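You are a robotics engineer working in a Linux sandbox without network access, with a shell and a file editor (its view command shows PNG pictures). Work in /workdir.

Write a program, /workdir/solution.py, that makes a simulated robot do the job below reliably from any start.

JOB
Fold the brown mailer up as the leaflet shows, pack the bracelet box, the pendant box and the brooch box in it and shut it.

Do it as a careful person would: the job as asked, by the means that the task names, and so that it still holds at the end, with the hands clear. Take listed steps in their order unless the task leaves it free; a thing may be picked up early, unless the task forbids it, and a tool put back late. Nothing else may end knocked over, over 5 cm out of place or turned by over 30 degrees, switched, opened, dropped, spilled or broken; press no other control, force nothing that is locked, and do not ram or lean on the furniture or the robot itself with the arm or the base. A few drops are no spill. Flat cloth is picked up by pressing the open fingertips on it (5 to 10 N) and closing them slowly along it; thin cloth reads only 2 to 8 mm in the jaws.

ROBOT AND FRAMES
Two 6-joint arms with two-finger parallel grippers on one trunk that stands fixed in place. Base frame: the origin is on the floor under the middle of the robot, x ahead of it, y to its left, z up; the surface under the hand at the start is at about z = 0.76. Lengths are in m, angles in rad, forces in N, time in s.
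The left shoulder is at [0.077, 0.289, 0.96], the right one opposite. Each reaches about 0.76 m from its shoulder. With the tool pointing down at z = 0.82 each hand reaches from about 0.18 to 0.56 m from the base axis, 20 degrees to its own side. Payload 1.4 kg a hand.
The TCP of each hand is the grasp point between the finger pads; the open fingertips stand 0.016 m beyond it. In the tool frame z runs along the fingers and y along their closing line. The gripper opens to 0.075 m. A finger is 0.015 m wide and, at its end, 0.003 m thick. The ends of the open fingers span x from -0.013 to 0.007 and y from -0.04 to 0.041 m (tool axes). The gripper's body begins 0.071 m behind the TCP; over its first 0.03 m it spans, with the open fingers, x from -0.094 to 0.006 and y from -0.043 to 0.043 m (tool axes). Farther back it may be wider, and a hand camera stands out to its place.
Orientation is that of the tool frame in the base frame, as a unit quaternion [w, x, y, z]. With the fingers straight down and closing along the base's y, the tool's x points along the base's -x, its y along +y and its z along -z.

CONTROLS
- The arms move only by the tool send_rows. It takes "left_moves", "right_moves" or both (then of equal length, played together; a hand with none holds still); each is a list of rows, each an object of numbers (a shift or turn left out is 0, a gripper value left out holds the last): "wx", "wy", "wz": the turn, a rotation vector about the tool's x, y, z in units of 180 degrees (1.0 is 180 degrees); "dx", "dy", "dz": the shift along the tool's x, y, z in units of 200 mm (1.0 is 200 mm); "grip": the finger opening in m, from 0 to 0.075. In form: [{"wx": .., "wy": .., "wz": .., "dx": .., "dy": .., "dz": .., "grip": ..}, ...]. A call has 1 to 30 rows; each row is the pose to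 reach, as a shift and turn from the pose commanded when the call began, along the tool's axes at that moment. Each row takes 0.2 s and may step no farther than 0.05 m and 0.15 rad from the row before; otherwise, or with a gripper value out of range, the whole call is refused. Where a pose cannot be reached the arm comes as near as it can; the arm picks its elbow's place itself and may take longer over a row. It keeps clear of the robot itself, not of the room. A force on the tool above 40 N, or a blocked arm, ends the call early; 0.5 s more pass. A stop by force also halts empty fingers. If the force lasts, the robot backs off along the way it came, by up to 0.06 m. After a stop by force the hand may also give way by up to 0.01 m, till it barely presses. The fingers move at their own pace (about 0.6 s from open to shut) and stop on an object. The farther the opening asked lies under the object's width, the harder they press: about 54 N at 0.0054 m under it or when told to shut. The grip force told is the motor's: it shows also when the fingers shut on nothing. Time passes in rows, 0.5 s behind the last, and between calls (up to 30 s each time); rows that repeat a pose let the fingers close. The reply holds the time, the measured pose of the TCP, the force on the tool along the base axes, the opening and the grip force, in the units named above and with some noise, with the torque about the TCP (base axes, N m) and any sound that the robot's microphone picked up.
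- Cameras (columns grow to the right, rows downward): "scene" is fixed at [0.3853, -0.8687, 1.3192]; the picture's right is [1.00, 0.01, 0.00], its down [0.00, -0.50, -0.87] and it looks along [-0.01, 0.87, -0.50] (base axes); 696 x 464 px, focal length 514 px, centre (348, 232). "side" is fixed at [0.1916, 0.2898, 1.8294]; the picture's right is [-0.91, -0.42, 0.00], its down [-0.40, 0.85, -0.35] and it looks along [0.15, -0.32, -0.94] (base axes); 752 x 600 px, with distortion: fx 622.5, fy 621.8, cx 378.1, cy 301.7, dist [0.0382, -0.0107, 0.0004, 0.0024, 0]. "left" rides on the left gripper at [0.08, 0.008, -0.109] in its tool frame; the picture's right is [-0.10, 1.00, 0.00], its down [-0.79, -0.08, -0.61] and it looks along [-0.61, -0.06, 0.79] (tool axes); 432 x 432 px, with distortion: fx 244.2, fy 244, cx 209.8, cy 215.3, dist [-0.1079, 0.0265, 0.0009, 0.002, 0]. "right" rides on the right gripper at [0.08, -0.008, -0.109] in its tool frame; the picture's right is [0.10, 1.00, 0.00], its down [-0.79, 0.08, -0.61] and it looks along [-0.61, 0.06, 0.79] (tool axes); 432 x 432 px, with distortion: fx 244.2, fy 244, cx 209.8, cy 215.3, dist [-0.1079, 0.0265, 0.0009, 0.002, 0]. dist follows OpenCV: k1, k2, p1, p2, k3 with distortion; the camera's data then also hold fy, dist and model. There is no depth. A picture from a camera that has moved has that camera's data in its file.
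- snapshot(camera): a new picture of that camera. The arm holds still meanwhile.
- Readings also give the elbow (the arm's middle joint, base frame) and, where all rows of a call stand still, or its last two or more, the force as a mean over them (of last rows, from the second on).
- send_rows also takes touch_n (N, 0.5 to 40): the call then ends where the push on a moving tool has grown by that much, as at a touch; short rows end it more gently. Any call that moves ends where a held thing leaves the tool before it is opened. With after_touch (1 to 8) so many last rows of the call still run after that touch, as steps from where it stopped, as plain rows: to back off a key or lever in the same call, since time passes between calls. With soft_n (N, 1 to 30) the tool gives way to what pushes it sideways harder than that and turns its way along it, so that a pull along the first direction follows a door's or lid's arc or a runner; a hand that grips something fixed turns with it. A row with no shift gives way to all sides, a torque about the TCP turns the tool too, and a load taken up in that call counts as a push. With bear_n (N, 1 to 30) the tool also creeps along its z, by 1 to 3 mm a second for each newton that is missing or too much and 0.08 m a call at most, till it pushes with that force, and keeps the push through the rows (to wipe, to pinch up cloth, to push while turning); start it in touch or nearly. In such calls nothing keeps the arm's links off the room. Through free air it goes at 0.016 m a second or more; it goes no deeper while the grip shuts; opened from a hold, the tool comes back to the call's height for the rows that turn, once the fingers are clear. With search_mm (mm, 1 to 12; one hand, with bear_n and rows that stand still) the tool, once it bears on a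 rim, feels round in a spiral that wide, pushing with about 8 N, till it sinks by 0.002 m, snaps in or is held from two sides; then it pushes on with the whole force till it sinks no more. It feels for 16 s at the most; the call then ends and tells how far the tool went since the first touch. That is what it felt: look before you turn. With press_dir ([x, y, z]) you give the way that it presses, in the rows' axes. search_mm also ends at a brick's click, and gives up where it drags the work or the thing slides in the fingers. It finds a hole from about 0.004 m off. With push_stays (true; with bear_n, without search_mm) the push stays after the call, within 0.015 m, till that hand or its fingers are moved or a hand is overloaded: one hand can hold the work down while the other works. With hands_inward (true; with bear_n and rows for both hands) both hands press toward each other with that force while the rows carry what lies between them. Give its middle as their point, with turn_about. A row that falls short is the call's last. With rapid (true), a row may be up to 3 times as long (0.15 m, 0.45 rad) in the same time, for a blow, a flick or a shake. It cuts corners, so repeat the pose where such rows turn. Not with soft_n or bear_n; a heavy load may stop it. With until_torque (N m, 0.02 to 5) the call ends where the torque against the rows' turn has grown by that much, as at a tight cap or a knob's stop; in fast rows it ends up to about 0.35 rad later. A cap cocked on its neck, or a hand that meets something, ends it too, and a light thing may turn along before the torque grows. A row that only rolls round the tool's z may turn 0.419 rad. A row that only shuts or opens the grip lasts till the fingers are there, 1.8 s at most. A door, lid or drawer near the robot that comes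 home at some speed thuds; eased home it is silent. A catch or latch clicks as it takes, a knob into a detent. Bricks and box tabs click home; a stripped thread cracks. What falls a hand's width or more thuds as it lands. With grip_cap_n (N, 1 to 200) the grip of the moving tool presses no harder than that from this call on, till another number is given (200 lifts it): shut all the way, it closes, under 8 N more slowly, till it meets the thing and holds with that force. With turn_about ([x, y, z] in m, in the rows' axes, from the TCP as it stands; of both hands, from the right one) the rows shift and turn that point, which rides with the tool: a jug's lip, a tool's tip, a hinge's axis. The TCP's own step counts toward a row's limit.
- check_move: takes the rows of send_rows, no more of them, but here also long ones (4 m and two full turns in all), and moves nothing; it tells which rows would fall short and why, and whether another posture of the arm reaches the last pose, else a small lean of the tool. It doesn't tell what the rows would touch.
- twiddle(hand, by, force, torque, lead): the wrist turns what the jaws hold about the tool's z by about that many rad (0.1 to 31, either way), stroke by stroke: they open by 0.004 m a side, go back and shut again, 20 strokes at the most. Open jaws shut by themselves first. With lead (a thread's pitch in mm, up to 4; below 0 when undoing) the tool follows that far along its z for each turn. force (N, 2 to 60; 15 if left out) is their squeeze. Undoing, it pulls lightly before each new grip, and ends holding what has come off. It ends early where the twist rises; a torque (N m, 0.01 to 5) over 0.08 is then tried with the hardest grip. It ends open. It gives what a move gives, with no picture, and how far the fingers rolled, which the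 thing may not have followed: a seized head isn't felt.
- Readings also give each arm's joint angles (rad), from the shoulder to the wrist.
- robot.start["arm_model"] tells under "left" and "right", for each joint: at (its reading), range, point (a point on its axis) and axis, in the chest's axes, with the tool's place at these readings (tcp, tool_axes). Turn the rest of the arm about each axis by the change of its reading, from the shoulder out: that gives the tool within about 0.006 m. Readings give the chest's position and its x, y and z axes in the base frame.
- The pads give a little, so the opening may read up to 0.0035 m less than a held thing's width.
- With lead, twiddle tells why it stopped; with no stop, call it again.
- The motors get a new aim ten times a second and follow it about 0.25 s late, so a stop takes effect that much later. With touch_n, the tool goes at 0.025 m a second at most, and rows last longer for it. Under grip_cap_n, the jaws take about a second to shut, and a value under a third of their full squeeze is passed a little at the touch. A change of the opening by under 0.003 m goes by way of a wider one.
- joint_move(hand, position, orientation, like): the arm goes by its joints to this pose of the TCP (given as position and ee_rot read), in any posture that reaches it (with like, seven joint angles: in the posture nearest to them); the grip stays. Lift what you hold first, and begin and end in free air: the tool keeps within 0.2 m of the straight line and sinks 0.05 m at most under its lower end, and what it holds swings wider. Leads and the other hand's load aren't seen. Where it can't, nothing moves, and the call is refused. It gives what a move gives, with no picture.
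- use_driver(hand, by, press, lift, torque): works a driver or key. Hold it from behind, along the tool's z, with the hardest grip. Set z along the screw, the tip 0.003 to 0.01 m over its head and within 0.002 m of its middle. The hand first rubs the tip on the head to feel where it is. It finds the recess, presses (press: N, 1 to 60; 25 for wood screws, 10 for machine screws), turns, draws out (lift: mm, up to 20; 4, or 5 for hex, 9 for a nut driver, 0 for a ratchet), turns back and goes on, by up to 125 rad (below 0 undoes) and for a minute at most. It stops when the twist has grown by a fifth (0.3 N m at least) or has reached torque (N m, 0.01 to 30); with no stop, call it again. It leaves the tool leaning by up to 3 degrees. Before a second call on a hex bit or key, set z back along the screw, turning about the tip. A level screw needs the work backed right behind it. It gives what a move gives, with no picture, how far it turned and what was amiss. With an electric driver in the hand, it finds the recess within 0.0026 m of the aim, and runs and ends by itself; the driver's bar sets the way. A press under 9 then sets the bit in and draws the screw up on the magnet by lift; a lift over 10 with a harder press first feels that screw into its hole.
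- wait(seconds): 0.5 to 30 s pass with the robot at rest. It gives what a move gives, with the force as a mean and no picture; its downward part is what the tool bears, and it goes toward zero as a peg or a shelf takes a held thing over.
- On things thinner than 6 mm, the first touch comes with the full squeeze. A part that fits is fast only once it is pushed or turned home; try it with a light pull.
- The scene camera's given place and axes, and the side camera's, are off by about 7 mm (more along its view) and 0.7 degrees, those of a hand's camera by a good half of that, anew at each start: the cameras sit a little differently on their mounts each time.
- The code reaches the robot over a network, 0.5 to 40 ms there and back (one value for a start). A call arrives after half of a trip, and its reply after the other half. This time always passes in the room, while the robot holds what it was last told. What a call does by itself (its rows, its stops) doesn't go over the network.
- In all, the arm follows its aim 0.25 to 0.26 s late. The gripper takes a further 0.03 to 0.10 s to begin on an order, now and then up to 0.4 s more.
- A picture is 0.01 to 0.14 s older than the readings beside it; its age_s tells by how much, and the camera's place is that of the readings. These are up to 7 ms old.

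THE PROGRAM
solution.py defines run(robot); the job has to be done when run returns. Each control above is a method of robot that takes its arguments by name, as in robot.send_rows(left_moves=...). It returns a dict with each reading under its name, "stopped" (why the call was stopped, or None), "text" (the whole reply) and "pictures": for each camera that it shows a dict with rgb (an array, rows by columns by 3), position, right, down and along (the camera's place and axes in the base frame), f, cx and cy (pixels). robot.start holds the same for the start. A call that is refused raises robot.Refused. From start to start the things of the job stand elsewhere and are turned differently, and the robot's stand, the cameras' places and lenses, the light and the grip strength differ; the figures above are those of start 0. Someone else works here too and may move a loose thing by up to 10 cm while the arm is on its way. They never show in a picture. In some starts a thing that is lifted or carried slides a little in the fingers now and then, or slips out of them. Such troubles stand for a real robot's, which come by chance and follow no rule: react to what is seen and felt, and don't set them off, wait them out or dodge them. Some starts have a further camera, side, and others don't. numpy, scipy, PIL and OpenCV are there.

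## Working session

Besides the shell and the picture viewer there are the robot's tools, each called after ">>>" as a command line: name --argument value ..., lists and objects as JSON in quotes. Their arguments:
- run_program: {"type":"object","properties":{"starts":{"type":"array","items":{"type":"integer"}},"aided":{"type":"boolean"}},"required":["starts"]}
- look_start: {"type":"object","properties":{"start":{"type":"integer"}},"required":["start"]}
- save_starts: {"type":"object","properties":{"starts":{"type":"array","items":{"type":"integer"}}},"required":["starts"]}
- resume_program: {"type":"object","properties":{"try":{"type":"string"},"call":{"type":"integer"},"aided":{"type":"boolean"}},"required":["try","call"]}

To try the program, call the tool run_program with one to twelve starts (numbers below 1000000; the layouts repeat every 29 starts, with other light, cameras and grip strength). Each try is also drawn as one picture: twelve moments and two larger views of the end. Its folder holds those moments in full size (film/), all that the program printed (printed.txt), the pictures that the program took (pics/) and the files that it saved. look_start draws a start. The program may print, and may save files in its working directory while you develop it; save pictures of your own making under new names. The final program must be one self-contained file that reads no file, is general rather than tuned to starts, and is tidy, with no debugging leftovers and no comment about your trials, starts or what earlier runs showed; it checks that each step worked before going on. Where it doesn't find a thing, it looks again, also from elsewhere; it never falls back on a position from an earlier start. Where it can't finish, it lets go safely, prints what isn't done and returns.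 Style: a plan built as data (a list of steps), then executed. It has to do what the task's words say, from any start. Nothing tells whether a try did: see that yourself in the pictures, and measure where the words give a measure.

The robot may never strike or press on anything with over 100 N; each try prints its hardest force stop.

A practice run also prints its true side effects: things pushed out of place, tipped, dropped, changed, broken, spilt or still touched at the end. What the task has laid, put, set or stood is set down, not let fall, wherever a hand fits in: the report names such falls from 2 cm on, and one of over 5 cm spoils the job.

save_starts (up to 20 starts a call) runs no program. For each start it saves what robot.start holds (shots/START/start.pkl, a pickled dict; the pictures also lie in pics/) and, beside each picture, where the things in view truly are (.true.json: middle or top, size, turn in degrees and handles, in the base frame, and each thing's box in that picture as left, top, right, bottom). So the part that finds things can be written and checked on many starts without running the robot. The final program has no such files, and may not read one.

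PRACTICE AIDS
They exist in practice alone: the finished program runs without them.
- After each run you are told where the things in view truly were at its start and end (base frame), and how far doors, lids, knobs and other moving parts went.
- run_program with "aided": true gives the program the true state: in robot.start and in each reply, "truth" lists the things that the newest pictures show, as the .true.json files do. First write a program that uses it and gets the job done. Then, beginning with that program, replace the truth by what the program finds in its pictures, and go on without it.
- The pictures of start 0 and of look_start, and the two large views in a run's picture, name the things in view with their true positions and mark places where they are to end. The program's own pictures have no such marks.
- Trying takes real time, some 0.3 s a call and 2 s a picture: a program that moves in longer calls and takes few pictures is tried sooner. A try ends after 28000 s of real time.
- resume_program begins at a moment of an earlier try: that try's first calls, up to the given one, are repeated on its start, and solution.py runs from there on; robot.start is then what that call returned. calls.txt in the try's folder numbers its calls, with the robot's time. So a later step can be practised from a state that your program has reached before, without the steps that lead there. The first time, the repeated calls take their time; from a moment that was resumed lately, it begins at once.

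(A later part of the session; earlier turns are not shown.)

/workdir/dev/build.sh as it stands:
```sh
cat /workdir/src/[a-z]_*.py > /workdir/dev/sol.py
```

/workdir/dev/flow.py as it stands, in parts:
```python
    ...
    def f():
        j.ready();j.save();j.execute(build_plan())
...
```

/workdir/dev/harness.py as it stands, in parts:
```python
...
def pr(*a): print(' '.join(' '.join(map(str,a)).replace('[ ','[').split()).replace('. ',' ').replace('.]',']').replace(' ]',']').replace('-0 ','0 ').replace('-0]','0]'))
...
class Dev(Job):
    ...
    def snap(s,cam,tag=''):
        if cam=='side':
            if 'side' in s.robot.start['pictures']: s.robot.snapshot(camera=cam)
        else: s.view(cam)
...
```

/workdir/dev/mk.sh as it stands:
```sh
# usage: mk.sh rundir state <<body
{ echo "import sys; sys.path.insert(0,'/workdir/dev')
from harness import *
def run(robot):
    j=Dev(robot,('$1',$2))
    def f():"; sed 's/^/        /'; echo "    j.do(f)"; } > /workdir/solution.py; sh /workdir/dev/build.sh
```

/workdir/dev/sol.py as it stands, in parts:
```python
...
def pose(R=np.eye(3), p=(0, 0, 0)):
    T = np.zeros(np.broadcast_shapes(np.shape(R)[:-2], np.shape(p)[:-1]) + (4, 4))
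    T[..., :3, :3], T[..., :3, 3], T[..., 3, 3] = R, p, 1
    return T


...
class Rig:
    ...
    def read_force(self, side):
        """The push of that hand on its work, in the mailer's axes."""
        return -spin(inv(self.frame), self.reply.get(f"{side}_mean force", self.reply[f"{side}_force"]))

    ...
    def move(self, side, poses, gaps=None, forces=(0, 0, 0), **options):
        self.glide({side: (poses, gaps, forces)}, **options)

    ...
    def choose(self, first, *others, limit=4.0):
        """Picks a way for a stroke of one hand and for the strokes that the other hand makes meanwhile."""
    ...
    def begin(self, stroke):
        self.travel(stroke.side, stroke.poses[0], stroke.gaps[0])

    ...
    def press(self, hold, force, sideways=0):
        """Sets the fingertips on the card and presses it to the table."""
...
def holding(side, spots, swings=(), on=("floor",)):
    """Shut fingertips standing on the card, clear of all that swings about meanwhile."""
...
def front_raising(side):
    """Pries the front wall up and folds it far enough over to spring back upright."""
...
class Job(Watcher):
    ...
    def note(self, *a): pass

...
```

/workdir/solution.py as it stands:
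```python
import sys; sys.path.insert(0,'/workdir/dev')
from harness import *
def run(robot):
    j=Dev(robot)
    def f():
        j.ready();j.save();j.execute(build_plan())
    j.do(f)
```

>>> run_program --starts '[0,5,10,14,16,27]' --aided true

```text
start 0: the program ran to its end; ended at 458 s after 248 calls; force stops 0; side effects: none; picture: runs/065_start0/film.png
truly, at the start (base frame, m): brown mailer middle [0.397, 0.096, 0.761], turned -93.0 degrees; bracelet box middle [0.285, -0.262, 0.769], turned -148.0 degrees; brown mailer inside top [0.401, 0.095, 0.763], turned -93.0 degrees; pendant box middle [0.448, -0.231, 0.769], turned 4.0 degrees; brooch box middle [0.523, -0.143, 0.769], turned -72.0 degrees; brown mailer front wall middle [0.295, 0.1, 0.761], turned to 0.0 degrees (shut 90.0, open 0.0); brown mailer left front ear middle [0.303, 0.235, 0.761], turned to -0.0 degrees (shut 90.0, open 0.0); brown mailer right front ear middle [0.29, -0.034, 0.761], turned to -0.0 degrees (shut 90.0, open 0.0); brown mailer left outer wall middle [0.404, 0.239, 0.761], turned to 0.0 degrees (shut 90.0, open 0.0); brown mailer right outer wall middle [0.39, -0.048, 0.761], turned to 0.0 degrees (shut 90.0, open 0.0); brown mailer right inner wall middle [0.386, -0.125, 0.761], turned to 0.0 degrees (shut 90.0, open 0.0); brown mailer back wall middle [0.499, 0.091, 0.761], turned to -0.0 degrees (shut 90.0, open 0.0); brown mailer left wall top middle [0.406, 0.278, 0.761], turned to 0.0 degrees (shut 90.0, open 0.0); brown mailer right wall top middle [0.388, -0.087, 0.761], turned to 0.0 degrees (shut 90.0, open 0.0); brown mailer left back ear middle [0.504, 0.226, 0.761], turned to 0.0 degrees (shut 90.0, open 0.0); brown mailer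 right back ear middle [0.491, -0.044, 0.761], turned to 0.0 degrees (shut 90.0, open 0.0)
truly, at the end (base frame, m): brown mailer middle [0.427, 0.14, 0.761], turned -96.0 degrees; bracelet box middle [0.285, -0.262, 0.769], turned -148.0 degrees; brown mailer inside top [0.431, 0.14, 0.763], turned -96.0 degrees; pendant box middle [0.448, -0.231, 0.769], turned 4.0 degrees; brooch box middle [0.565, -0.222, 0.769], turned -130.0 degrees; brown mailer right lid wing middle [0.504, 0.007, 0.896], turned to 0.1 degrees (shut 90.0, open 0.0); brown mailer left lid wing middle [0.53, 0.254, 0.896], turned to 2.0 degrees (shut 90.0, open 0.0); brown mailer tuck flap middle [0.534, 0.129, 0.99], turned to 0.0 degrees (shut 90.0, open 0.0); brown mailer left front ear middle [0.341, 0.285, 0.762], turned to -0.0 degrees (shut 90.0, open 0.0); brown mailer lid middle [0.517, 0.131, 0.895], turned to 0.3 degrees (shut 90.0, open 0.0); brown mailer right back ear middle [0.495, -0.001, 0.793], turned to -19.0 degrees (shut 90.0, open 0.0); brown mailer right wall top middle [0.408, -0.042, 0.762], turned to 0.4 degrees (shut 90.0, open 0.0); brown mailer right outer wall middle [0.412, -0.003, 0.761], turned to 0.0 degrees (shut 90.0, open 0.0); brown mailer right inner wall middle [0.403, -0.08, 0.762], turned to -0.0 degrees (shut 90.0, open 0.0); brown mailer left outer wall middle [0.442, 0.283, 0.762], turned to 0.1 degrees (shut 90.0, open 0.0); brown mailer right front ear middle [0.312, 0.017, 0.762], turned to 0.0 degrees (shut 90.0, open 0.0)
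truly, parts that move: brown mailer front wall turns from 90 (shut) to 0 (open) degrees: 0 at the start, 0 to 1.3 on the way, 0.4 at the end; brown mailer left front ear turns from 90 (shut) to 0 (open) degrees: -0 at the start, -0 to -0 on the way, -0 at the end; brown mailer right front ear turns from 90 (shut) to 0 (open) degrees: -0 at the start, -0 to 0.1 on the way, 0 at the end; brown mailer left outer wall turns from 90 (shut) to 0 (open) degrees: 0 at the start, -0.1 to 0.1 on the way, 0.1 at the end; brown mailer right outer wall turns from 90 (shut) to 0 (open) degrees: 0 at the start, -0.1 to 0.1 on the way, 0 at the end; brown mailer right inner wall turns from 90 (shut) to 0 (open) degrees: 0 at the start, 0 to 0 on the way, -0 at the end; brown mailer back wall turns from 90 (shut) to 0 (open) degrees: -0 at the start, -0 to 149.8 on the way, 79.4 at the end; brown mailer left wall top turns from 90 (shut) to 0 (open) degrees: 0 at the start, 0 to 0.6 on the way, 0.5 at the end

start 5: the program ran to its end; ended at 337 s after 180 calls; force stops 0; side effects: none; picture: runs/065_start5/film.png
truly, at the start (base frame, m): brown mailer middle [0.383, 0.129, 0.761], turned -98.0 degrees; bracelet box middle [0.332, -0.202, 0.769], turned 156.0 degrees; brown mailer inside top [0.387, 0.128, 0.763], turned -98.0 degrees; pendant box middle [0.534, -0.173, 0.769], turned -10.0 degrees; brooch box middle [0.64, -0.115, 0.769], turned -15.0 degrees; brown mailer right front ear middle [0.264, 0.009, 0.761], turned to -0.0 degrees (shut 90.0, open 0.0); brown mailer front wall middle [0.282, 0.143, 0.761], turned to 0.0 degrees (shut 90.0, open 0.0); brown mailer right outer wall middle [0.363, -0.014, 0.761], turned to 0.0 degrees (shut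 90.0, open 0.0); brown mailer right wall top middle [0.357, -0.052, 0.761], turned to 0.0 degrees (shut 90.0, open 0.0); brown mailer right inner wall middle [0.352, -0.09, 0.761], turned to 0.0 degrees (shut 90.0, open 0.0); brown mailer left front ear middle [0.302, 0.277, 0.761], turned to -0.0 degrees (shut 90.0, open 0.0); brown mailer right back ear middle [0.464, -0.019, 0.761], turned to 0.0 degrees (shut 90.0, open 0.0); brown mailer back wall middle [0.484, 0.115, 0.761], turned to -0.0 degrees (shut 90.0, open 0.0); brown mailer left outer wall middle [0.403, 0.272, 0.761], turned to 0.0 degrees (shut 90.0, open 0.0); brown mailer left wall top middle [0.408, 0.31, 0.761], turned to 0.0 degrees (shut 90.0, open 0.0); brown mailer left back ear middle [0.501, 0.249, 0.761], turned to 0.0 degrees (shut 90.0, open 0.0)
truly, at the end (base frame, m): brown mailer middle [0.358, 0.142, 0.761], turned -62.0 degrees; bracelet box middle [0.332, -0.202, 0.769], turned 156.0 degrees; brown mailer inside top [0.362, 0.144, 0.763], turned -62.0 degrees; pendant box middle [0.534, -0.173, 0.769], turned -10.0 degrees; brooch box middle [0.64, -0.115, 0.769], turned -15.0 degrees; brown mailer right front ear middle [0.332, -0.024, 0.762], turned to 0.3 degrees (shut 90.0, open 0.0); brown mailer left lid wing middle [0.435, 0.321, 0.865], turned to 3.4 degrees (shut 90.0, open 0.0); brown mailer left wall top middle [0.274, 0.304, 0.762], turned to 0.2 degrees (shut 90.0, open 0.0); brown mailer left outer wall middle [0.292, 0.27, 0.762], turned to 0.0 degrees (shut 90.0, open 0.0); brown mailer right outer wall middle [0.425, 0.014, 0.762], turned to 0.5 degrees (shut 90.0, open 0.0); brown mailer right wall top middle [0.443, -0.02, 0.762], turned to 0.3 degrees (shut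 90.0, open 0.0); brown mailer left front ear middle [0.207, 0.215, 0.762], turned to 0.0 degrees (shut 90.0, open 0.0); brown mailer left inner wall middle [0.256, 0.338, 0.762], turned to -0.0 degrees (shut 90.0, open 0.0); brown mailer right inner wall middle [0.461, -0.054, 0.763], turned to -0.1 degrees (shut 90.0, open 0.0); brown mailer left back ear middle [0.379, 0.305, 0.783], turned to 0.0 degrees (shut 90.0, open 0.0); brown mailer right lid wing middle [0.55, 0.103, 0.864], turned to 0.1 degrees (shut 90.0, open 0.0)
truly, parts that move: brown mailer right front ear turns from 90 (shut) to 0 (open) degrees: -0 at the start, -0 to 0.3 on the way, 0.3 at the end; brown mailer front wall turns from 90 (shut) to 0 (open) degrees: 0 at the start, 0 to 2.1 on the way, 1.2 at the end; brown mailer right outer wall turns from 90 (shut) to 0 (open) degrees: 0 at the start, -0.1 to 0.6 on the way, 0.5 at the end; brown mailer right wall top turns from 90 (shut) to 0 (open) degrees: 0 at the start, 0 to 0.5 on the way, 0.3 at the end; brown mailer right inner wall turns from 90 (shut) to 0 (open) degrees: 0 at the start, -0.1 to 0 on the way, -0.1 at the end; brown mailer left front ear turns from 90 (shut) to 0 (open) degrees: -0 at the start, -0 to 0.1 on the way, 0 at the end; brown mailer right back ear turns from 90 (shut) to 0 (open) degrees: 0 at the start, 0 to 0.1 on the way, 0 at the end; brown mailer back wall turns from 90 (shut) to 0 (open) degrees: -0 at the start, -0.1 to 81.3 on the way, 38.1 at the end

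start 10: the program ran to its end; ended at 448 s after 238 calls; force stops 0; side effects: none; picture: runs/065_start10/film.png
truly, at the start (base frame, m): brown mailer middle [0.388, 0.163, 0.761], turned -64.0 degrees; bracelet box middle [0.306, -0.15, 0.769], turned 144.0 degrees; brown mailer inside top [0.392, 0.165, 0.763], turned -64.0 degrees; pendant box middle [0.476, -0.173, 0.769], turned -97.0 degrees; brooch box middle [0.612, -0.091, 0.769], turned 83.0 degrees; brown mailer front wall middle [0.296, 0.119, 0.761], turned to 0.0 degrees (shut 90.0, open 0.0); brown mailer left front ear middle [0.239, 0.241, 0.761], turned to -0.0 degrees (shut 90.0, open 0.0); brown mailer right front ear middle [0.355, -0.002, 0.761], turned to -0.0 degrees (shut 90.0, open 0.0); brown mailer left outer wall middle [0.326, 0.293, 0.761], turned to 0.0 degrees (shut 90.0, open 0.0); brown mailer right outer wall middle [0.45, 0.033, 0.761], turned to 0.0 degrees (shut 90.0, open 0.0); brown mailer back wall middle [0.48, 0.207, 0.761], turned to -0.0 degrees (shut 90.0, open 0.0); brown mailer left wall top middle [0.309, 0.328, 0.761], turned to 0.0 degrees (shut 90.0, open 0.0); brown mailer right wall top middle [0.467, -0.002, 0.761], turned to 0.0 degrees (shut 90.0, open 0.0); brown mailer right inner wall middle [0.484, -0.036, 0.761], turned to 0.0 degrees (shut 90.0, open 0.0); brown mailer left back ear middle [0.421, 0.328, 0.761], turned to 0.0 degrees (shut 90.0, open 0.0); brown mailer left inner wall middle [0.293, 0.363, 0.761], turned to 0.0 degrees (shut 90.0, open 0.0)
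truly, at the end (base frame, m): brown mailer middle [0.408, 0.147, 0.761], turned -91.0 degrees; bracelet box middle [0.325, -0.284, 0.769], turned -130.0 degrees; brown mailer inside top [0.412, 0.147, 0.763], turned -91.0 degrees; pendant box middle [0.506, -0.202, 0.769], turned -145.0 degrees; brooch box middle [0.612, -0.091, 0.769], turned 83.0 degrees; brown mailer right lid wing middle [0.5, 0.022, 0.896], turned to 0.1 degrees (shut 90.0, open 0.0); brown mailer left lid wing middle [0.503, 0.27, 0.896], turned to 1.3 degrees (shut 90.0, open 0.0); brown mailer tuck flap middle [0.521, 0.146, 0.99], turned to 0.0 degrees (shut 90.0, open 0.0); brown mailer lid middle [0.502, 0.146, 0.895], turned to 0.2 degrees (shut 90.0, open 0.0); brown mailer right wall top middle [0.406, -0.036, 0.762], turned to 0.3 degrees (shut 90.0, open 0.0); brown mailer right back ear middle [0.489, 0.013, 0.793], turned to -19.3 degrees (shut 90.0, open 0.0); brown mailer right outer wall middle [0.406, 0.003, 0.762], turned to 0.0 degrees (shut 90.0, open 0.0); brown mailer left wall top middle [0.41, 0.33, 0.762], turned to 0.5 degrees (shut 90.0, open 0.0); brown mailer left back ear middle [0.493, 0.28, 0.793], turned to -19.2 degrees (shut 90.0, open 0.0); brown mailer left outer wall middle [0.41, 0.291, 0.762], turned to 0.0 degrees (shut 90.0, open 0.0); brown mailer right inner wall middle [0.405, -0.074, 0.762], turned to -0.0 degrees (shut 90.0, open 0.0)
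truly, parts that move: brown mailer front wall turns from 90 (shut) to 0 (open) degrees: 0 at the start, 0 to 1.3 on the way, 0.2 at the end; brown mailer left front ear turns from 90 (shut) to 0 (open) degrees: -0 at the start, -0 to -0 on the way, -0 at the end; brown mailer right front ear turns from 90 (shut) to 0 (open) degrees: -0 at the start, -0 to -0 on the way, 0 at the end; brown mailer left outer wall turns from 90 (shut) to 0 (open) degrees: 0 at the start, -0.1 to 0.1 on the way, 0 at the end; brown mailer right outer wall turns from 90 (shut) to 0 (open) degrees: 0 at the start, -0.1 to 0.1 on the way, 0 at the end; brown mailer back wall turns from 90 (shut) to 0 (open) degrees: -0 at the start, -0.1 to 150 on the way, 78.4 at the end; brown mailer left wall top turns from 90 (shut) to 0 (open) degrees: 0 at the start, 0 to 1 on the way, 0.5 at the end; brown mailer right wall top turns from 90 (shut) to 0 (open) degrees: 0 at the start, 0 to 0.4 on the way, 0.3 at the end

start 14: the program ran to its end; ended at 982 s after 517 calls; force stops 0; side effects: none; picture: runs/065_start14/film.png
truly, at the start (base frame, m): brown mailer middle [0.409, 0.1, 0.761], turned -107.0 degrees; bracelet box middle [0.433, -0.267, 0.769], turned -108.0 degrees; brown mailer inside top [0.413, 0.098, 0.763], turned -107.0 degrees; pendant box middle [0.613, -0.197, 0.769], turned 84.0 degrees; brooch box middle [0.736, -0.108, 0.769], turned 119.0 degrees; brown mailer right inner wall middle [0.345, -0.112, 0.761], turned to 0.0 degrees (shut 90.0, open 0.0); brown mailer right front ear middle [0.273, -0.001, 0.761], turned to -0.0 degrees (shut 90.0, open 0.0); brown mailer front wall middle [0.311, 0.129, 0.761], turned to 0.0 degrees (shut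 90.0, open 0.0); brown mailer right wall top middle [0.356, -0.075, 0.761], turned to 0.0 degrees (shut 90.0, open 0.0); brown mailer right outer wall middle [0.367, -0.038, 0.761], turned to 0.0 degrees (shut 90.0, open 0.0); brown mailer right back ear middle [0.466, -0.059, 0.761], turned to 0.0 degrees (shut 90.0, open 0.0); brown mailer left front ear middle [0.351, 0.258, 0.761], turned to -0.0 degrees (shut 90.0, open 0.0); brown mailer back wall middle [0.507, 0.07, 0.761], turned to -0.0 degrees (shut 90.0, open 0.0); brown mailer left outer wall middle [0.45, 0.237, 0.761], turned to 0.0 degrees (shut 90.0, open 0.0); brown mailer right lid wing middle [0.568, -0.078, 0.761], turned to 0.0 degrees (shut 90.0, open 0.0); brown mailer left wall top middle [0.462, 0.275, 0.761], turned to 0.0 degrees (shut 90.0, open 0.0)
truly, at the end (base frame, m): brown mailer middle [0.423, 0.111, 0.761], turned -90.0 degrees; bracelet box middle [0.467, 0.11, 0.772], turned -90.0 degrees; brown mailer inside top [0.427, 0.111, 0.763], turned -90.0 degrees; pendant box middle [0.403, 0.136, 0.772], turned 91.0 degrees; brooch box middle [0.735, -0.108, 0.769], turned 119.0 degrees; brown mailer left lid wing middle [0.501, 0.235, 0.898], turned to 0.5 degrees (shut 90.0, open 0.0); brown mailer right lid wing middle [0.502, -0.012, 0.898], turned to -1.0 degrees (shut 90.0, open 0.0); brown mailer right wall top middle [0.423, 0.006, 0.832], turned to 90.5 degrees (shut 90.0, open 0.0); brown mailer left wall top middle [0.423, 0.217, 0.833], turned to 86.3 degrees (shut 90.0, open 0.0); brown mailer tuck flap middle [0.511, 0.112, 0.993], turned to 0.0 degrees (shut 90.0, open 0.0); brown mailer right front ear middle [0.385, 0.006, 0.797], turned to 89.6 degrees (shut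 90.0, open 0.0); brown mailer left front ear middle [0.384, 0.216, 0.797], turned to 89.6 degrees (shut 90.0, open 0.0); brown mailer right outer wall middle [0.423, 0.003, 0.797], turned to 89.6 degrees (shut 90.0, open 0.0); brown mailer left outer wall middle [0.423, 0.22, 0.797], turned to 89.6 degrees (shut 90.0, open 0.0); brown mailer right inner wall middle [0.423, 0.01, 0.797], turned to 88.9 degrees (shut 90.0, open 0.0); brown mailer left inner wall middle [0.423, 0.213, 0.798], turned to 93.1 degrees (shut 90.0, open 0.0)
truly, parts that move: brown mailer right inner wall turns from 90 (shut) to 0 (open) degrees: 0 at the start, -0.3 to 110.5 on the way, 88.9 at the end; brown mailer right front ear turns from 90 (shut) to 0 (open) degrees: -0 at the start, -63.7 to 156.8 on the way, 89.6 at the end; brown mailer front wall turns from 90 (shut) to 0 (open) degrees: 0 at the start, 0 to 156.7 on the way, 86.8 at the end; brown mailer right wall top turns from 90 (shut) to 0 (open) degrees: 0 at the start, 0 to 94.5 on the way, 90.5 at the end; brown mailer right outer wall turns from 90 (shut) to 0 (open) degrees: 0 at the start, -10.7 to 90.3 on the way, 89.6 at the end; brown mailer right back ear turns from 90 (shut) to 0 (open) degrees: 0 at the start, -20.5 to 155.6 on the way, 89.5 at the end; brown mailer left front ear turns from 90 (shut) to 0 (open) degrees: -0 at the start, -58.3 to 157.7 on the way, 89.6 at the end; brown mailer back wall turns from 90 (shut) to 0 (open) degrees: -0 at the start, -0.1 to 150.2 on the way, 85.2 at the end

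start 16: the program ran to its end; ended at 500 s after 296 calls; force stops 0; side effects: none; picture: runs/065_start16/film.png
truly, at the start (base frame, m): brown mailer middle [0.403, 0.167, 0.761], turned -87.0 degrees; bracelet box middle [0.458, -0.196, 0.769], turned 158.0 degrees; brown mailer inside top [0.407, 0.167, 0.763], turned -87.0 degrees; pendant box middle [0.615, -0.215, 0.769], turned 154.0 degrees; brooch box middle [0.654, -0.071, 0.769], turned -132.0 degrees; brown mailer front wall middle [0.301, 0.161, 0.761], turned to 0.0 degrees (shut 90.0, open 0.0); brown mailer right front ear middle [0.31, 0.027, 0.761], turned to -0.0 degrees (shut 90.0, open 0.0); brown mailer left front ear middle [0.295, 0.296, 0.761], turned to -0.0 degrees (shut 90.0, open 0.0); earbud case lid middle [0.485, -0.579, 0.788], turned to -0.0 degrees (shut 0.0, open 105.0); phone middle [0.468, -0.573, 0.765], turned -144.0 degrees; brown mailer right outer wall middle [0.411, 0.023, 0.761], turned to 0.0 degrees (shut 90.0, open 0.0); earbud case middle [0.485, -0.58, 0.776], turned -105.0 degrees; brown mailer left outer wall middle [0.395, 0.311, 0.761], turned to 0.0 degrees (shut 90.0, open 0.0); brown mailer right wall top middle [0.413, -0.016, 0.761], turned to 0.0 degrees (shut 90.0, open 0.0); brown mailer back wall middle [0.505, 0.173, 0.761], turned to -0.0 degrees (shut 90.0, open 0.0); brown mailer left wall top middle [0.393, 0.35, 0.761], turned to 0.0 degrees (shut 90.0, open 0.0)
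truly, at the end (base frame, m): brown mailer middle [0.377, 0.222, 0.157], turned -108.0 degrees; bracelet box middle [0.445, -0.264, 0.769], turned -130.0 degrees; brown mailer inside top [0.379, 0.223, 0.153], turned -108.0 degrees; pendant box middle [0.615, -0.215, 0.769], turned 154.0 degrees; brooch box middle [0.345, -0.243, 0.769], turned -130.0 degrees
truly, parts that move: brown mailer front wall turns from 90 (shut) to 0 (open) degrees: 0 at the start, 0 to 3.5 on the way, 1.2 at the end; brown mailer right front ear turns from 90 (shut) to 0 (open) degrees: -0 at the start, -16.3 to -0 on the way, -0.9 at the end; brown mailer left front ear turns from 90 (shut) to 0 (open) degrees: -0 at the start, -0 to 1.3 on the way, 0.8 at the end; earbud case lid turns from 0 (shut) to 105 (open) degrees: -0 at the start, -0 to -0 on the way, -0 at the end; brown mailer right outer wall turns from 90 (shut) to 0 (open) degrees: 0 at the start, -1.8 to 0.1 on the way, -0.3 at the end; brown mailer left outer wall turns from 90 (shut) to 0 (open) degrees: 0 at the start, -2.6 to 0.6 on the way, -1.3 at the end; brown mailer right wall top turns from 90 (shut) to 0 (open) degrees: 0 at the start, 0 to 0.7 on the way, 0.6 at the end; brown mailer back wall turns from 90 (shut) to 0 (open) degrees: -0 at the start, -0.2 to 147.8 on the way, 72.2 at the end

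start 27: the program ran to its end; ended at 483 s after 261 calls; force stops 0; side effects: none; picture: runs/065_start27/film.png
truly, at the start (base frame, m): brown mailer middle [0.421, 0.142, 0.761], turned -94.0 degrees; bracelet box middle [0.236, -0.221, 0.769], turned -96.0 degrees; brown mailer inside top [0.425, 0.142, 0.763], turned -94.0 degrees; pendant box middle [0.34, -0.196, 0.769], turned -116.0 degrees; brooch box middle [0.554, -0.189, 0.769], turned -12.0 degrees; brown mailer front wall middle [0.32, 0.148, 0.761], turned to 0.0 degrees (shut 90.0, open 0.0); brown mailer right front ear middle [0.312, 0.014, 0.761], turned to -0.0 degrees (shut 90.0, open 0.0); brown mailer right outer wall middle [0.412, -0.002, 0.761], turned to 0.0 degrees (shut 90.0, open 0.0); brown mailer right wall top middle [0.409, -0.041, 0.761], turned to 0.0 degrees (shut 90.0, open 0.0); brown mailer left front ear middle [0.329, 0.283, 0.761], turned to -0.0 degrees (shut 90.0, open 0.0); brown mailer right inner wall middle [0.407, -0.079, 0.761], turned to 0.0 degrees (shut 90.0, open 0.0); brown mailer back wall middle [0.523, 0.135, 0.761], turned to -0.0 degrees (shut 90.0, open 0.0); brown mailer left outer wall middle [0.43, 0.285, 0.761], turned to 0.0 degrees (shut 90.0, open 0.0); brown mailer right back ear middle [0.513, 0.001, 0.761], turned to 0.0 degrees (shut 90.0, open 0.0); brown mailer left wall top middle [0.433, 0.324, 0.761], turned to 0.0 degrees (shut 90.0, open 0.0); brown mailer left back ear middle [0.53, 0.27, 0.761], turned to 0.0 degrees (shut 90.0, open 0.0)
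truly, at the end (base frame, m): brown mailer middle [0.42, 0.141, 0.761], turned -98.0 degrees; bracelet box middle [0.236, -0.221, 0.769], turned -96.0 degrees; brown mailer inside top [0.424, 0.14, 0.763], turned -98.0 degrees; pendant box middle [0.433, -0.264, 0.769], turned -130.0 degrees; brooch box middle [0.554, -0.189, 0.769], turned -12.0 degrees; brown mailer right lid wing middle [0.495, 0.005, 0.896], turned to 0.1 degrees (shut 90.0, open 0.0); brown mailer left lid wing middle [0.529, 0.25, 0.896], turned to 2.7 degrees (shut 90.0, open 0.0); brown mailer tuck flap middle [0.532, 0.125, 0.989], turned to 0.0 degrees (shut 90.0, open 0.0); brown mailer lid middle [0.513, 0.127, 0.895], turned to 0.2 degrees (shut 90.0, open 0.0); brown mailer left front ear middle [0.339, 0.289, 0.762], turned to 0.1 degrees (shut 90.0, open 0.0); brown mailer right back ear middle [0.482, -0.003, 0.793], turned to -17.8 degrees (shut 90.0, open 0.0); brown mailer right wall top middle [0.394, -0.04, 0.762], turned to 0.5 degrees (shut 90.0, open 0.0); brown mailer right outer wall middle [0.399, -0.002, 0.761], turned to -0.0 degrees (shut 90.0, open 0.0); brown mailer right inner wall middle [0.388, -0.078, 0.762], turned to -0.1 degrees (shut 90.0, open 0.0); brown mailer right front ear middle [0.301, 0.021, 0.762], turned to 0.0 degrees (shut 90.0, open 0.0); brown mailer left outer wall middle [0.44, 0.283, 0.762], turned to 0.0 degrees (shut 90.0, open 0.0)
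truly, parts that move: brown mailer front wall turns from 90 (shut) to 0 (open) degrees: 0 at the start, 0 to 1.3 on the way, 0.4 at the end; brown mailer right front ear turns from 90 (shut) to 0 (open) degrees: -0 at the start, -0 to 0.1 on the way, 0 at the end; brown mailer right outer wall turns from 90 (shut) to 0 (open) degrees: 0 at the start, -0.1 to 0.1 on the way, -0 at the end; brown mailer right wall top turns from 90 (shut) to 0 (open) degrees: 0 at the start, 0 to 0.5 on the way, 0.5 at the end; brown mailer left front ear turns from 90 (shut) to 0 (open) degrees: -0 at the start, -0 to 0.1 on the way, 0.1 at the end; brown mailer right inner wall turns from 90 (shut) to 0 (open) degrees: 0 at the start, -0.1 to 0 on the way, -0.1 at the end; brown mailer back wall turns from 90 (shut) to 0 (open) degrees: -0 at the start, -0 to 149.3 on the way, 78.3 at the end; brown mailer left outer wall turns from 90 (shut) to 0 (open) degrees: 0 at the start, -0.1 to 0.1 on the way, 0 at the end
```

```bash
cd /workdir; cat > dev/f.sh <<'E'
# f.sh dir from to
grep -v -E 'look$|@\[ ?-[0-9]+ +-?1[456][0-9] +2[34][0-9]\]' /workdir/runs/$1/out.txt | sed -n "/$2/,\$p" | sed -E 's/ [lr](fe|be|ow)=(89|90)[.0-9]*//g' | head -${3:-30} | cut -c1-${4:-150}
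E
sh dev/f.sh 065_start0 '## raise the back' 34; echo; sh dev/f.sh 065_start5 '## raise the back' 22
```

```text
72 ## raise the back wall
  plan 0.00 0.84 r r90 l28 t180 @[-28   0   4] | l r-1 l61 t90 @[210 145  31]
81 grip l tip[210 123 18] F[-1 -1 0] gap 2.6 lag[-0.3 0.8 -0.4] bw=-0.0 l=1.0
82 m6 l tip[70 128 141] F[-4 -5 -3] gap 2.6 lag[2.7 0.6 1.7] bw=80.9 l=7.8 llw=17.0 off[0.2 -1.4 -0.5]
84 m9 l tip[13 126 124] F[0 -9 -11] gap 2.2 lag[8.1 -2.5 10.7] bw=124.5 l=-23.0 llw=2.0 off[-0.2 -5.8 -1.6]
90 top l tip[-5 129 101] F[-2 3 -12] gap 2.2 lag[0.6 0.6 1.6] bw=149.8 lbe=-39.1 l=-49.7 off[-0.3 -6.2 -1.5]
91 back l tip[53 127 139] F[3 2 1] gap 2.2 lag[4.3 0 2.8] bw=91.6 lbe=-19.2 l=18.5 llw=-9.7 off[1.2 -4.6 -1.4]
92 off bw=88.5 l=1.1 llw=1.4 off[2.2 -3.4 -1.2]
99 look fw=1.0 rbe=-19.2
== 99 t175 [372 139 25] bw=88 lbe=-19 llw=1 rbe=-19
  plan 0.00 0.00 l r-96 l0 t-180 @[-22 170   3] | r r84 l0 t-180 @[ -61 -167    3]
115 dragged bw=81.0 l=-1.3 off[0.8 -0.4 -1.4]
120 look bw=80.2 l=0.5
== 120 t213 [421 140 -4] bw=80
120 ## raise the front wall
  plan 0.02 0.99 r r90 l28 t-100 @[ 28 -50   4] | l r89 l12 t121 @[-118   35    3]
133 nick 1.6
135 pry l tip[-72 37 70] F[0 -1 1] lag[34 1.9 21.3] off[2 0.4 -1.2]
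Trouble while trying to raise the front wall: the front wall slipped off the finger.
== 147 t268 [422 139 -6]
147 ## raise the front wall
  plan 0.02 0.99 r r90 l28 t-100 @[ 28 -50   4] | l r89 l12 t121 @[-118   35    3]
159 nick 1.4
161 pry l tip[-72 39 68] F[1 0 1] lag[33.8 3.9 19.9] off[3.9 1 -2]
Trouble while trying to raise the front wall: the front wall slipped off the finger.
== 173 t321 [424 140 -8]
  plan 0.00 0.00 l r46 l0 t-180 @[-56 169   3] | r r1 l0 t-180 @[ -50 -171    3]
191 dragged bw=79.5
== 196 t353 [419 140 -3]
196 ## raise the front wall
  plan 0.02 0.99 r r90 l28 t-100 @[ 28 -50   4] | l r89 l12 t121 @[-118   35    3]
208 nick 1.6
210 pry l tip[-71 37 70] F[0 1 2] lag[34.3 1.6 21.8] off[2.3 0.5 -1.1]
Trouble while trying to raise the front wall: the front wall slipped off the finger.

63 ## raise the back wall
  plan 0.05 2.23 r r-90 l28 t-160 @[-38   0   4] | l r-1 l61 t90 @[210 146  31]
74 grip l tip[211 125 18] F[0 -1 0] gap 2.4 lag[0.1 1.7 -0.4] llw=29.6 off[1.9 1 -0.1]
75 m6 l tip[75 135 134] F[-3 -6 -8] gap 2.5 lag[9.9 1.7 3.2] bw=72.7 llw=18.9 l=17.5 off[2.4 0 -0.8]
77 m9 l tip[55 139 121] F[-4 -6 -17] gap 2.5 lag[48.8 4.7 15.3] llw=5.3 l=38.2 off[2.3 -0.1 -0.9]
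83 top l tip[69 142 113] F[-3 2 -9] gap 2.2 lag[72.9 7.1 22.3] bw=59.8 l=57.3 off[2.1 0 -0.9]
84 back l tip[73 139 137] F[0 1 3] gap 2.1 lag[19.4 5.5 7.9] fw=2.1 bw=71.1 llw=-11.7 l=43.7 off[3 -0.4 -1.1] e5 TILT 2
85 off fw=1.3 bw=31.6 llw=6.3 l=27.9 off[1.5 0.8 -0.2]
92 look l=28.8
== 92 t158 [367 135 25] bw=31 l=29 llw=6
92 ## raise the back wall
  plan 0.07 1.32 r r-90 l28 t-160 @[-38   0   4] | l r-69 l55 t74 @[152 157  95]
102 grip l tip[155 132 93] F[1 0 0] gap 2.4 lag[0.3 0.8 -0.6] off[1.5 0.3 -0.1]
103 m6 l tip[72 133 132] F[-3 1 3] gap 2.5 lag[7.3 0.1 1.3] bw=74.8 llw=16.2 l=15.1 off[1.2 0.2 -0.2] e2 TILT 1
105 m9 l tip[51 136 118] F[-5 -9 -16] gap 2.5 lag[44.4 1.9 12.2] llw=3.0 l=35.8
111 top l tip[66 140 111] F[-4 3 -10] gap 2.2 lag[70.2 5.7 20.5] bw=62.1 l=53.9
112 back l tip[64 136 131] F[-1 1 2] gap 2.1 lag[10.5 2.5 1.7] bw=76.8 llw=-13.1 l=37.8 off[0 1 0.4] TILT 1
113 off bw=33.4 llw=4.6 l=26.5
120 look l=27.4
== 120 t215 [367 137 26] bw=33 llw=5
120 ## raise the back wall
  plan 0.32 1.54 r r-90 l28 t-160 @[-38   0   4] | l r-71 l56 t73 @[152 157  96]
```

```bash
cd /workdir; sh dev/f.sh 065_start16 '## raise the back' 50 130; for s in 10 27 14; do grep -E '^==|Trouble|FAIL| top .*bw=1[45]' runs/065_start$s/out.txt | cut -c1-130 | head -12; done
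```

```text
95 ## raise the back wall
  plan 0.00 0.84 r r90 l28 t180 @[-28   0   4] | l r-1 l61 t90 @[210 146  31]
105 grip l tip[212 123 18] F[0 -1 0] gap 2.5 lag[1.2 0.7 -0.5] bw=0.2
106 m6 l tip[69 127 142] F[-3 -3 -3] gap 2.5 lag[2.6 0.5 3.4] bw=80.0 l=8.1 llw=17.4 off[-0.4 -1.4 -0.5]
108 m9 l tip[11 125 124] F[-1 -9 -10] gap 2.2 lag[5.3 -3.3 10.7] bw=127.7 l=-28.1 llw=2.8 off[-1.9 -6.3 -2]
112 top l tip[-4 127 105] F[-1 0 -13] gap 2.2 lag[1.4 -1 5.9] bw=147.8 lbe=-30.5 l=-48.4 off[-1.7 -6.4 -1.9]
113 back l tip[50 126 142] F[2 0 2] gap 2.2 lag[1.6 -1.2 5.3] bw=92.4 lbe=-14.5 l=15.2 llw=-8.5 off[-2.2 -5.2 -1.5]
114 off bw=85.7 l=-0.9 llw=2.8 off[-1.8 -4.6 -1.2]
121 look rbe=-14.5
== 121 t211 [370 131 24] bw=85 lbe=-14 llw=3 rbe=-14
  plan 0.00 0.00 l r-96 l0 t-180 @[-22 172   3] | r r84 l0 t-180 @[ -59 -166    3]
   TEXT 131 the right forearm leant on something, up to 6 N
   TEXT 132 the right forearm leant on something, up to 4 N
142 dragged fw=0.2 rfe=-3.1 bw=70.9 lbe=-11.0 l=-2.6 off[20.9 33.5 15.6] e4 TILT 1
147 look fw=6.3 row=1.2 bw=70.1 rlw=42.2 l=-0.9 TILT 1
== 147 t254 [443 172 13] fw=6 bw=70 lbe=-11 rfe=-3 rlw=42
  plan 0.00 0.00 l r41 l0 t-180 @[-48 167   3] | r r-49 l0 t-180 @[ -69 -173    3]
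162 dragged fw=2.1 rfe=-1.1 row=-0.3 bw=76.8 l=-1.7 off[-2.2 -1.5 -1]
167 look l=-0.0
== 167 t286 [418 139 -4] fw=2 bw=76 rfe=-1
167 ## raise the front wall
  plan 0.02 0.93 r r90 l28 t-100 @[ 40 -50   4] | l r90 l6 t-180 @[-118   35    3]
183 nick -2.9 fw=0.1 rfe=-0.0
185 pry l tip[-71 35 68] F[0 1 0] lag[34.6 -0.4 23.8]
Trouble while trying to raise the front wall: the front wall slipped off the finger.
197 look fw=2.2 rfe=-1.2 bw=75.6 TILT 1
== 197 t347 [416 139 -5]
  plan 0.00 0.00 l r-84 l0 t-180 @[-81 161   3] | r r96 l0 t-180 @[ -44 -177    3]
212 dragged fw=3.3 lfe=1.3 bw=78.0 l=-0.9 off[-4.4 4.5 2.2]
217 look fw=1.3 l=0.0
== 217 t383 [362 137 25] bw=78
217 ## raise the back wall
== 222 t386 [362 137 25]
  plan 0.00 0.00 l r39 l0 t-180 @[-20 170   3] | r r84 l0 t-180 @[ -59 -168    3]
   TEXT 237 heard: thud
   TEXT 245 stops so far: 1
245 STOP stopped in row 16 (left hand): the arm was blocked (hand on something [0.4, -0.5, -0.8] [1.0, 0.0, 2.5] low=-1.3 bw=72.2 
Trouble while trying to raise the front wall: an arm was stopped: stopped in row 16 (left hand): the arm was blocked (hand on some
   TEXT 246 stops so far: 1
   TEXT 247 stops so far: 1
   TEXT 248 stops so far: 1
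   TEXT 249 stops so far: 1
   TEXT 250 stops so far: 1
   TEXT 251 stops so far: 1
   TEXT 252 stops so far: 1
   TEXT 253 stops so far: 1
256 look e604 TILT 91
== 256 t439 [370 224 25] bw=72
  plan 0.00 0.00 l r-91 l0 t-180 @[-60 152   3] | r r-46 l0 t-180 @[ -63 -188    3]
   TEXT 257 stops so far: 1
== 7 t6 [381 164 26]
== 23 t34 [381 164 26]
== 39 t60 [381 164 26]
== 60 t94 [370 138 23] bw=1
== 91 t150 [372 140 24] llw=30
107 top l tip[-6 130 99] F[-2 2 -12] gap 2.9 lag[-1.4 0.6 3.1] bw=150.0 lbe=-39.8 l=-50.5 off[0.2 -4.4 -1.4]
== 116 t206 [374 138 23] bw=87 lbe=-19 llw=1 rbe=-19
== 139 t246 [406 146 1] bw=79
Trouble while trying to raise the front wall: the front wall slipped off the finger.
== 165 t298 [403 146 1]
Trouble while trying to raise the front wall: the front wall slipped off the finger.
== 189 t348 [403 146 0]
== 7 t6 [424 145 -3]
Trouble while trying to move the boxes out of the way: the pendant box is no longer where it was.
== 14 t18 [424 145 -3]
== 30 t43 [424 145 -3]
== 52 t80 [368 133 26] bw=1
== 82 t135 [369 134 26] llw=29
99 top l tip[-8 128 102] F[-2 -1 -12] gap 2.2 lag[-2.8 -0.3 2.9] bw=149.3 lbe=-37.1 l=-49.7 off[-0.7 -5.7 -1.6]
== 108 t192 [371 130 25] bw=86 lbe=-18 llw=3 rbe=-18
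== 130 t231 [424 143 -5] bw=79 l=0
Trouble while trying to raise the front wall: the front wall slipped off the finger.
== 156 t285 [425 144 -7]
Trouble while trying to raise the front wall: the front wall slipped off the finger.
== 7 t6 [406 99 -17]
== 27 t44 [370 136 20]
== 57 t96 [371 136 20] llw=29
73 top l tip[-6 131 98] F[-2 2 -12] gap 2.2 lag[-1.1 0.8 2.4] bw=150.2 lbe=-40.9 l=-51.5 off[-0.1 -3.5 -1.1]
== 82 t151 [373 136 19] bw=88 l=2 lbe=-20 llw=0 rbe=-20
== 104 t190 [419 151 3] bw=75 l=0 lbe=-16 rbe=-16
== 125 t222 [420 140 -3] bw=77
Trouble while trying to raise the front wall: the front wall slipped off the finger.
== 155 t281 [458 149 -23] bw=79 rbe=-20
== 175 t316 [416 137 -1]
== 206 t381 [419 138 -3] fw=93 lfe=-32 rfe=-35
== 231 t436 [420 139 -3] fw=90 lfe=91 lbe=90
```

View /workdir/runs/065_start16/film.png

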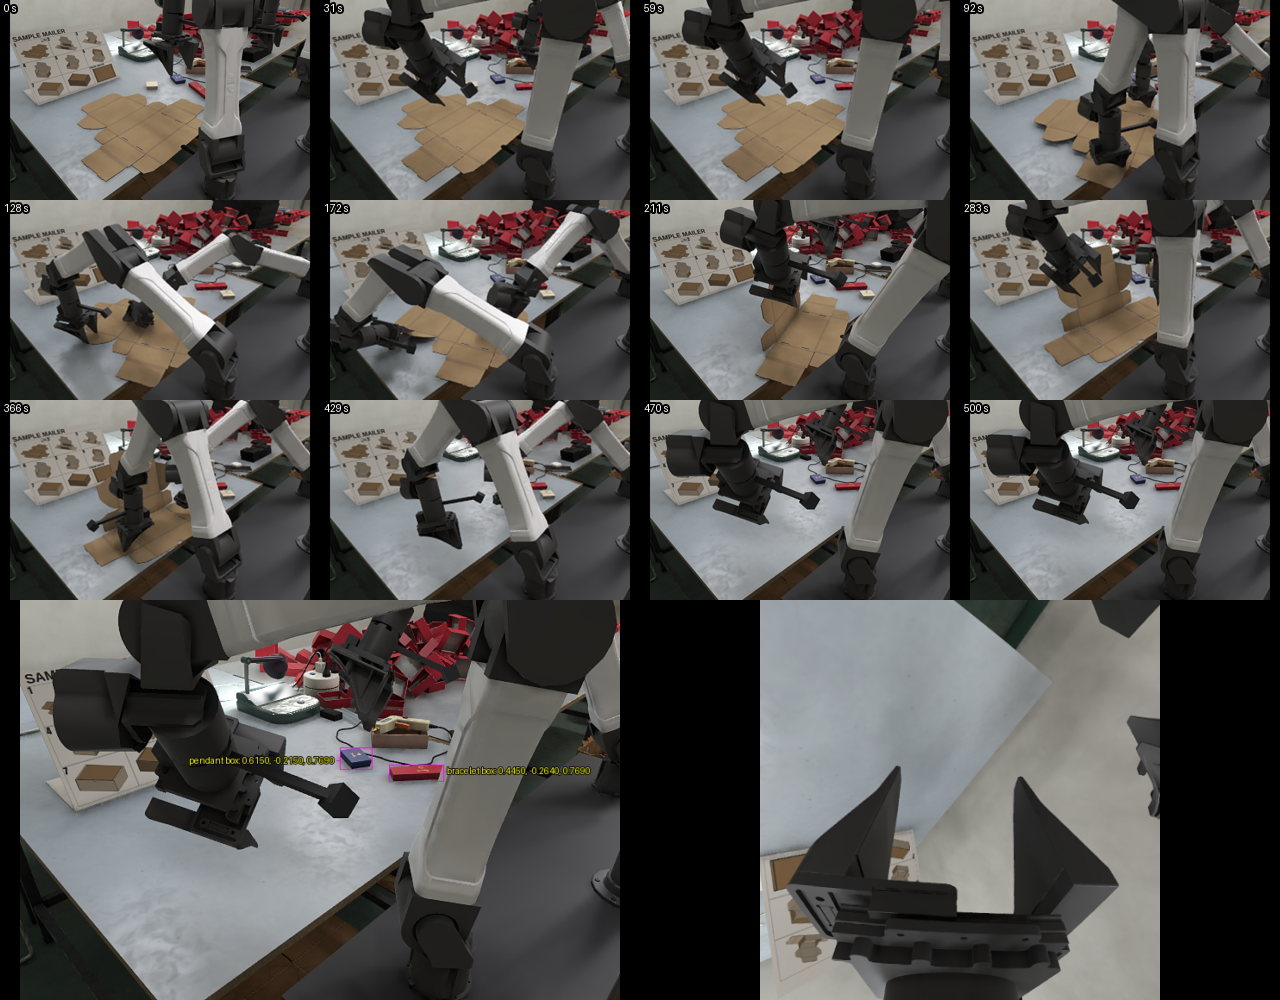

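```bash
cd /workdir; cat dev/crop.py; ls runs/065_start5/pics | tr '\n' ' ' | cut -c1-600; echo; grep -B2 -A3 -h 'nick' runs/04[0-7]_start*/out.txt | grep -B3 -A1 'pry.*fw=' | cut -c1-150; sh dev/f.sh 065_start14 '## raise the front' 16
```

```text
import sys
from common import *
run=sorted(glob.glob('/workdir/runs/'+sys.argv[1]+'*'))[-1];x0,y0,w=map(int,sys.argv[2].split(','));lo,hi=map(int,sys.argv[3].split(':'))
fs=[f for f in sorted(glob.glob(run+'/pics/*_scene.png'))][lo:hi or None]
montage([cv2.imread(f)[y0:y0+w,x0:x0+w,::-1] for f in fs],4,'a.png',[f[-13:-10] for f in fs],(300,300))
000_left.json 000_left.png 000_right.json 000_right.png 000_scene.json 000_scene.png 000_side.json 000_side.png 001_scene.json 001_scene.png 003_right.json 003_right.png 005_right.json 005_right.png 008_right.json 008_right.png 035_left.json 035_left.png 036_right.json 036_right.png 037_scene.json 037_scene.png 077_left.json 077_left.png 078_right.json 078_right.png 079_scene.json 079_scene.png 113_left.json 113_left.png 114_right.json 114_right.png 115_scene.json 115_scene.png 146_left.json 146_left.png 147_right.json 147_right.png 148_scene.json 148_scene.png 181_left.json 181_left.png 182_r

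98 look bw=82.9 e3
  plan 0.00 0.77 r r0 l28 t-140 @[ 28 -20   4] | l r89 l12 t121 @[-118   35    3]
112 nick 0.0 fw=0.9 rbe=-38.1 lbe=-40.5 l=-32.1 off[2.6 0.5 0.5]
114 pry l tip[-97 39 50] F[6 -1 2] lag[8.6 4 3.3] fw=32.9 lbe=-39.2 off[3 0.7 0.2]
121 top l tip[4 39 31] F[ 3 1 -20] lag[-5.1 3.8 -7.3] fw=156.1 rfe=-61.6 lfe=-56.1 off[3.1 0.7 0.2]
125 ## raise the front wall
  plan 0.06 0.97 r r90 l28 t-100 @[ 40 -50   4] | l r90 l6 t-180 @[-118   35    3]
141 nick -3.3
143 pry l tip[-104 42 42] F[5 -3 2] lag[1.6 6.6 -1.2] fw=12.6 row=1.1 off[4.3 1.6 -1.8] e12 TILT 4
Trouble while trying to raise the front wall: the front wall slipped off the finger.
155 look fw=0.1 row=0.1 rbe=-20.5 bw=79.1
== 155 t281 [458 149 -23] bw=79 rbe=-20
  plan 0.00 0.00 l r95 l0 t-180 @[-72 160   3] | r r95 l0 t-180 @[ -46 -179    3]
170 dragged fw=1.0 bw=79.9 l=0.9 off[-3.4 -3.1 2.1]
== 175 t316 [416 137 -1]
175 ## raise the front wall
  plan 0.25 1.30 r r90 l28 t-100 @[ 28 -50   4] | l r89 l12 t121 @[-118   35    3]
190 nick -1.3
192 pry l tip[-100 41 46] F[5 -2 3] lag[5.6 5.5 0.5] fw=28.7 off[3 1.5 -1.7]
198 top l tip[3 36 32] F[ 2 1 -19] lag[-6.1 1.2 -5.6] rfe=-63.7 fw=156.7 lfe=-58.3 off[3.1 1.4 -1.7]
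199 off rfe=-35.2 fw=93.1 lfe=-31.9 off[3 1.5 -1.7]
```

```bash
cd /workdir; for s in 0 5 10 14 16 27; do echo $s $(grep -o 'nick [-0-9.]*' runs/065_start$s/out.txt); done; sh dev/mk.sh 065_start0 120 <<'E'
side='left';pry = front_raising(side)
spots = [(x, y * SIGN[side]) for y in (0, -20, -50) for x in (28, 40)]
hold, pry = j.choose(holding(OTHER[side], spots, pry.angles), pry)
j.press(hold, HOLD, -3 * EX);j.begin(pry)
for h in (6,3,1.5,0,-1.5,-3,-4.5,-6):
    j.move(side,pose(p=h*EZ)@pry.poses[1],rest=2);j.note(f'h{h}',side,pry.poses[1]);pr(j.read_force(side),np.array(j.reply['left_wrist_torque'])*1000)
    if h in(0,-6): j.snap('scene');j.snap('left');j.snap('side')
E
```

```text
0 nick -0.2 nick 1.6 nick 1.4 nick 1.6 nick 1.7
5 nick -2.0
10 nick -1.1 nick 2.1 nick 1.9 nick 2.3 nick 2.3
14 nick -0.7 nick -3.3 nick -1.3 nick 0.1 nick 0.2
16 nick -1.6 nick -2.9
27 nick -2.0 nick 0.4 nick 0.1 nick 0.4 nick 0.2
```

>>> resume_program --try "065_start0" --call 120 --aided true

```text
start 0: the program ran to its end; ended at 242 s after 22 calls; force stops 0; side effects: sample mailer is still touched; picture: runs/066_start0/film.png
truly, at the start (base frame, m): brown mailer middle [0.397, 0.096, 0.761], turned -93.0 degrees; bracelet box middle [0.285, -0.262, 0.769], turned -148.0 degrees; brown mailer inside top [0.401, 0.095, 0.763], turned -93.0 degrees; pendant box middle [0.448, -0.231, 0.769], turned 4.0 degrees; brooch box middle [0.523, -0.143, 0.769], turned -72.0 degrees; brown mailer front wall middle [0.295, 0.1, 0.761], turned to 0.0 degrees (shut 90.0, open 0.0); brown mailer left front ear middle [0.303, 0.235, 0.761], turned to -0.0 degrees (shut 90.0, open 0.0); brown mailer right front ear middle [0.29, -0.034, 0.761], turned to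 -0.0 degrees (shut 90.0, open 0.0); brown mailer left outer wall middle [0.404, 0.239, 0.761], turned to 0.0 degrees (shut 90.0, open 0.0); brown mailer right outer wall middle [0.39, -0.048, 0.761], turned to 0.0 degrees (shut 90.0, open 0.0); brown mailer right inner wall middle [0.386, -0.125, 0.761], turned to 0.0 degrees (shut 90.0, open 0.0); brown mailer back wall middle [0.499, 0.091, 0.761], turned to -0.0 degrees (shut 90.0, open 0.0); brown mailer left wall top middle [0.406, 0.278, 0.761], turned to 0.0 degrees (shut 90.0, open 0.0); brown mailer right wall top middle [0.388, -0.087, 0.761], turned to 0.0 degrees (shut 90.0, open 0.0); brown mailer left back ear middle [0.504, 0.226, 0.761], turned to 0.0 degrees (shut 90.0, open 0.0); brown mailer right back ear middle [0.491, -0.044, 0.761], turned to 0.0 degrees (shut 90.0, open 0.0)
truly, at the end (base frame, m): brown mailer middle [0.427, 0.139, 0.761], turned -95.0 degrees; bracelet box middle [0.285, -0.262, 0.769], turned -148.0 degrees; brown mailer inside top [0.431, 0.139, 0.763], turned -95.0 degrees; pendant box middle [0.448, -0.231, 0.769], turned 4.0 degrees; brooch box middle [0.565, -0.222, 0.769], turned -130.0 degrees; brown mailer front wall middle [0.325, 0.147, 0.762], turned to 0.2 degrees (shut 90.0, open 0.0); brown mailer back wall middle [0.499, 0.133, 0.797], turned to 80.1 degrees (shut 90.0, open 0.0); brown mailer right outer wall middle [0.415, -0.004, 0.761], turned to 0.0 degrees (shut 90.0, open 0.0); brown mailer right back ear middle [0.498, 0.0, 0.793], turned to -19.1 degrees (shut 90.0, open 0.0); brown mailer left front ear middle [0.337, 0.282, 0.762], turned to 0.0 degrees (shut 90.0, open 0.0); brown mailer right wall top middle [0.412, -0.043, 0.762], turned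 to 0.4 degrees (shut 90.0, open 0.0); brown mailer lid middle [0.516, 0.132, 0.896], turned to 0.5 degrees (shut 90.0, open 0.0); brown mailer right lid wing middle [0.506, 0.009, 0.896], turned to 0.1 degrees (shut 90.0, open 0.0); brown mailer right front ear middle [0.316, 0.012, 0.762], turned to 0.1 degrees (shut 90.0, open 0.0); brown mailer left outer wall middle [0.438, 0.283, 0.762], turned to 0.0 degrees (shut 90.0, open 0.0); brown mailer right inner wall middle [0.409, -0.081, 0.762], turned to -0.0 degrees (shut 90.0, open 0.0)
truly, parts that move: brown mailer front wall turns from 90 (shut) to 0 (open) degrees: 0 at the start, 0 to 0.2 on the way, 0.2 at the end; brown mailer left front ear turns from 90 (shut) to 0 (open) degrees: -0 at the start, -0 to -0 on the way, 0 at the end; brown mailer right front ear turns from 90 (shut) to 0 (open) degrees: -0 at the start, -0 to 0.1 on the way, 0.1 at the end; brown mailer left outer wall turns from 90 (shut) to 0 (open) degrees: 0 at the start, -0.1 to 0 on the way, 0 at the end; brown mailer right outer wall turns from 90 (shut) to 0 (open) degrees: 0 at the start, -0.1 to 0.1 on the way, 0 at the end; brown mailer right inner wall turns from 90 (shut) to 0 (open) degrees: 0 at the start, 0 to 0 on the way, -0 at the end; brown mailer back wall turns from 90 (shut) to 0 (open) degrees: -0 at the start, -0 to 149.8 on the way, 80.1 at the end; brown mailer left wall top turns from 90 (shut) to 0 (open) degrees: 0 at the start, 0 to 0.6 on the way, 0.6 at the end
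```

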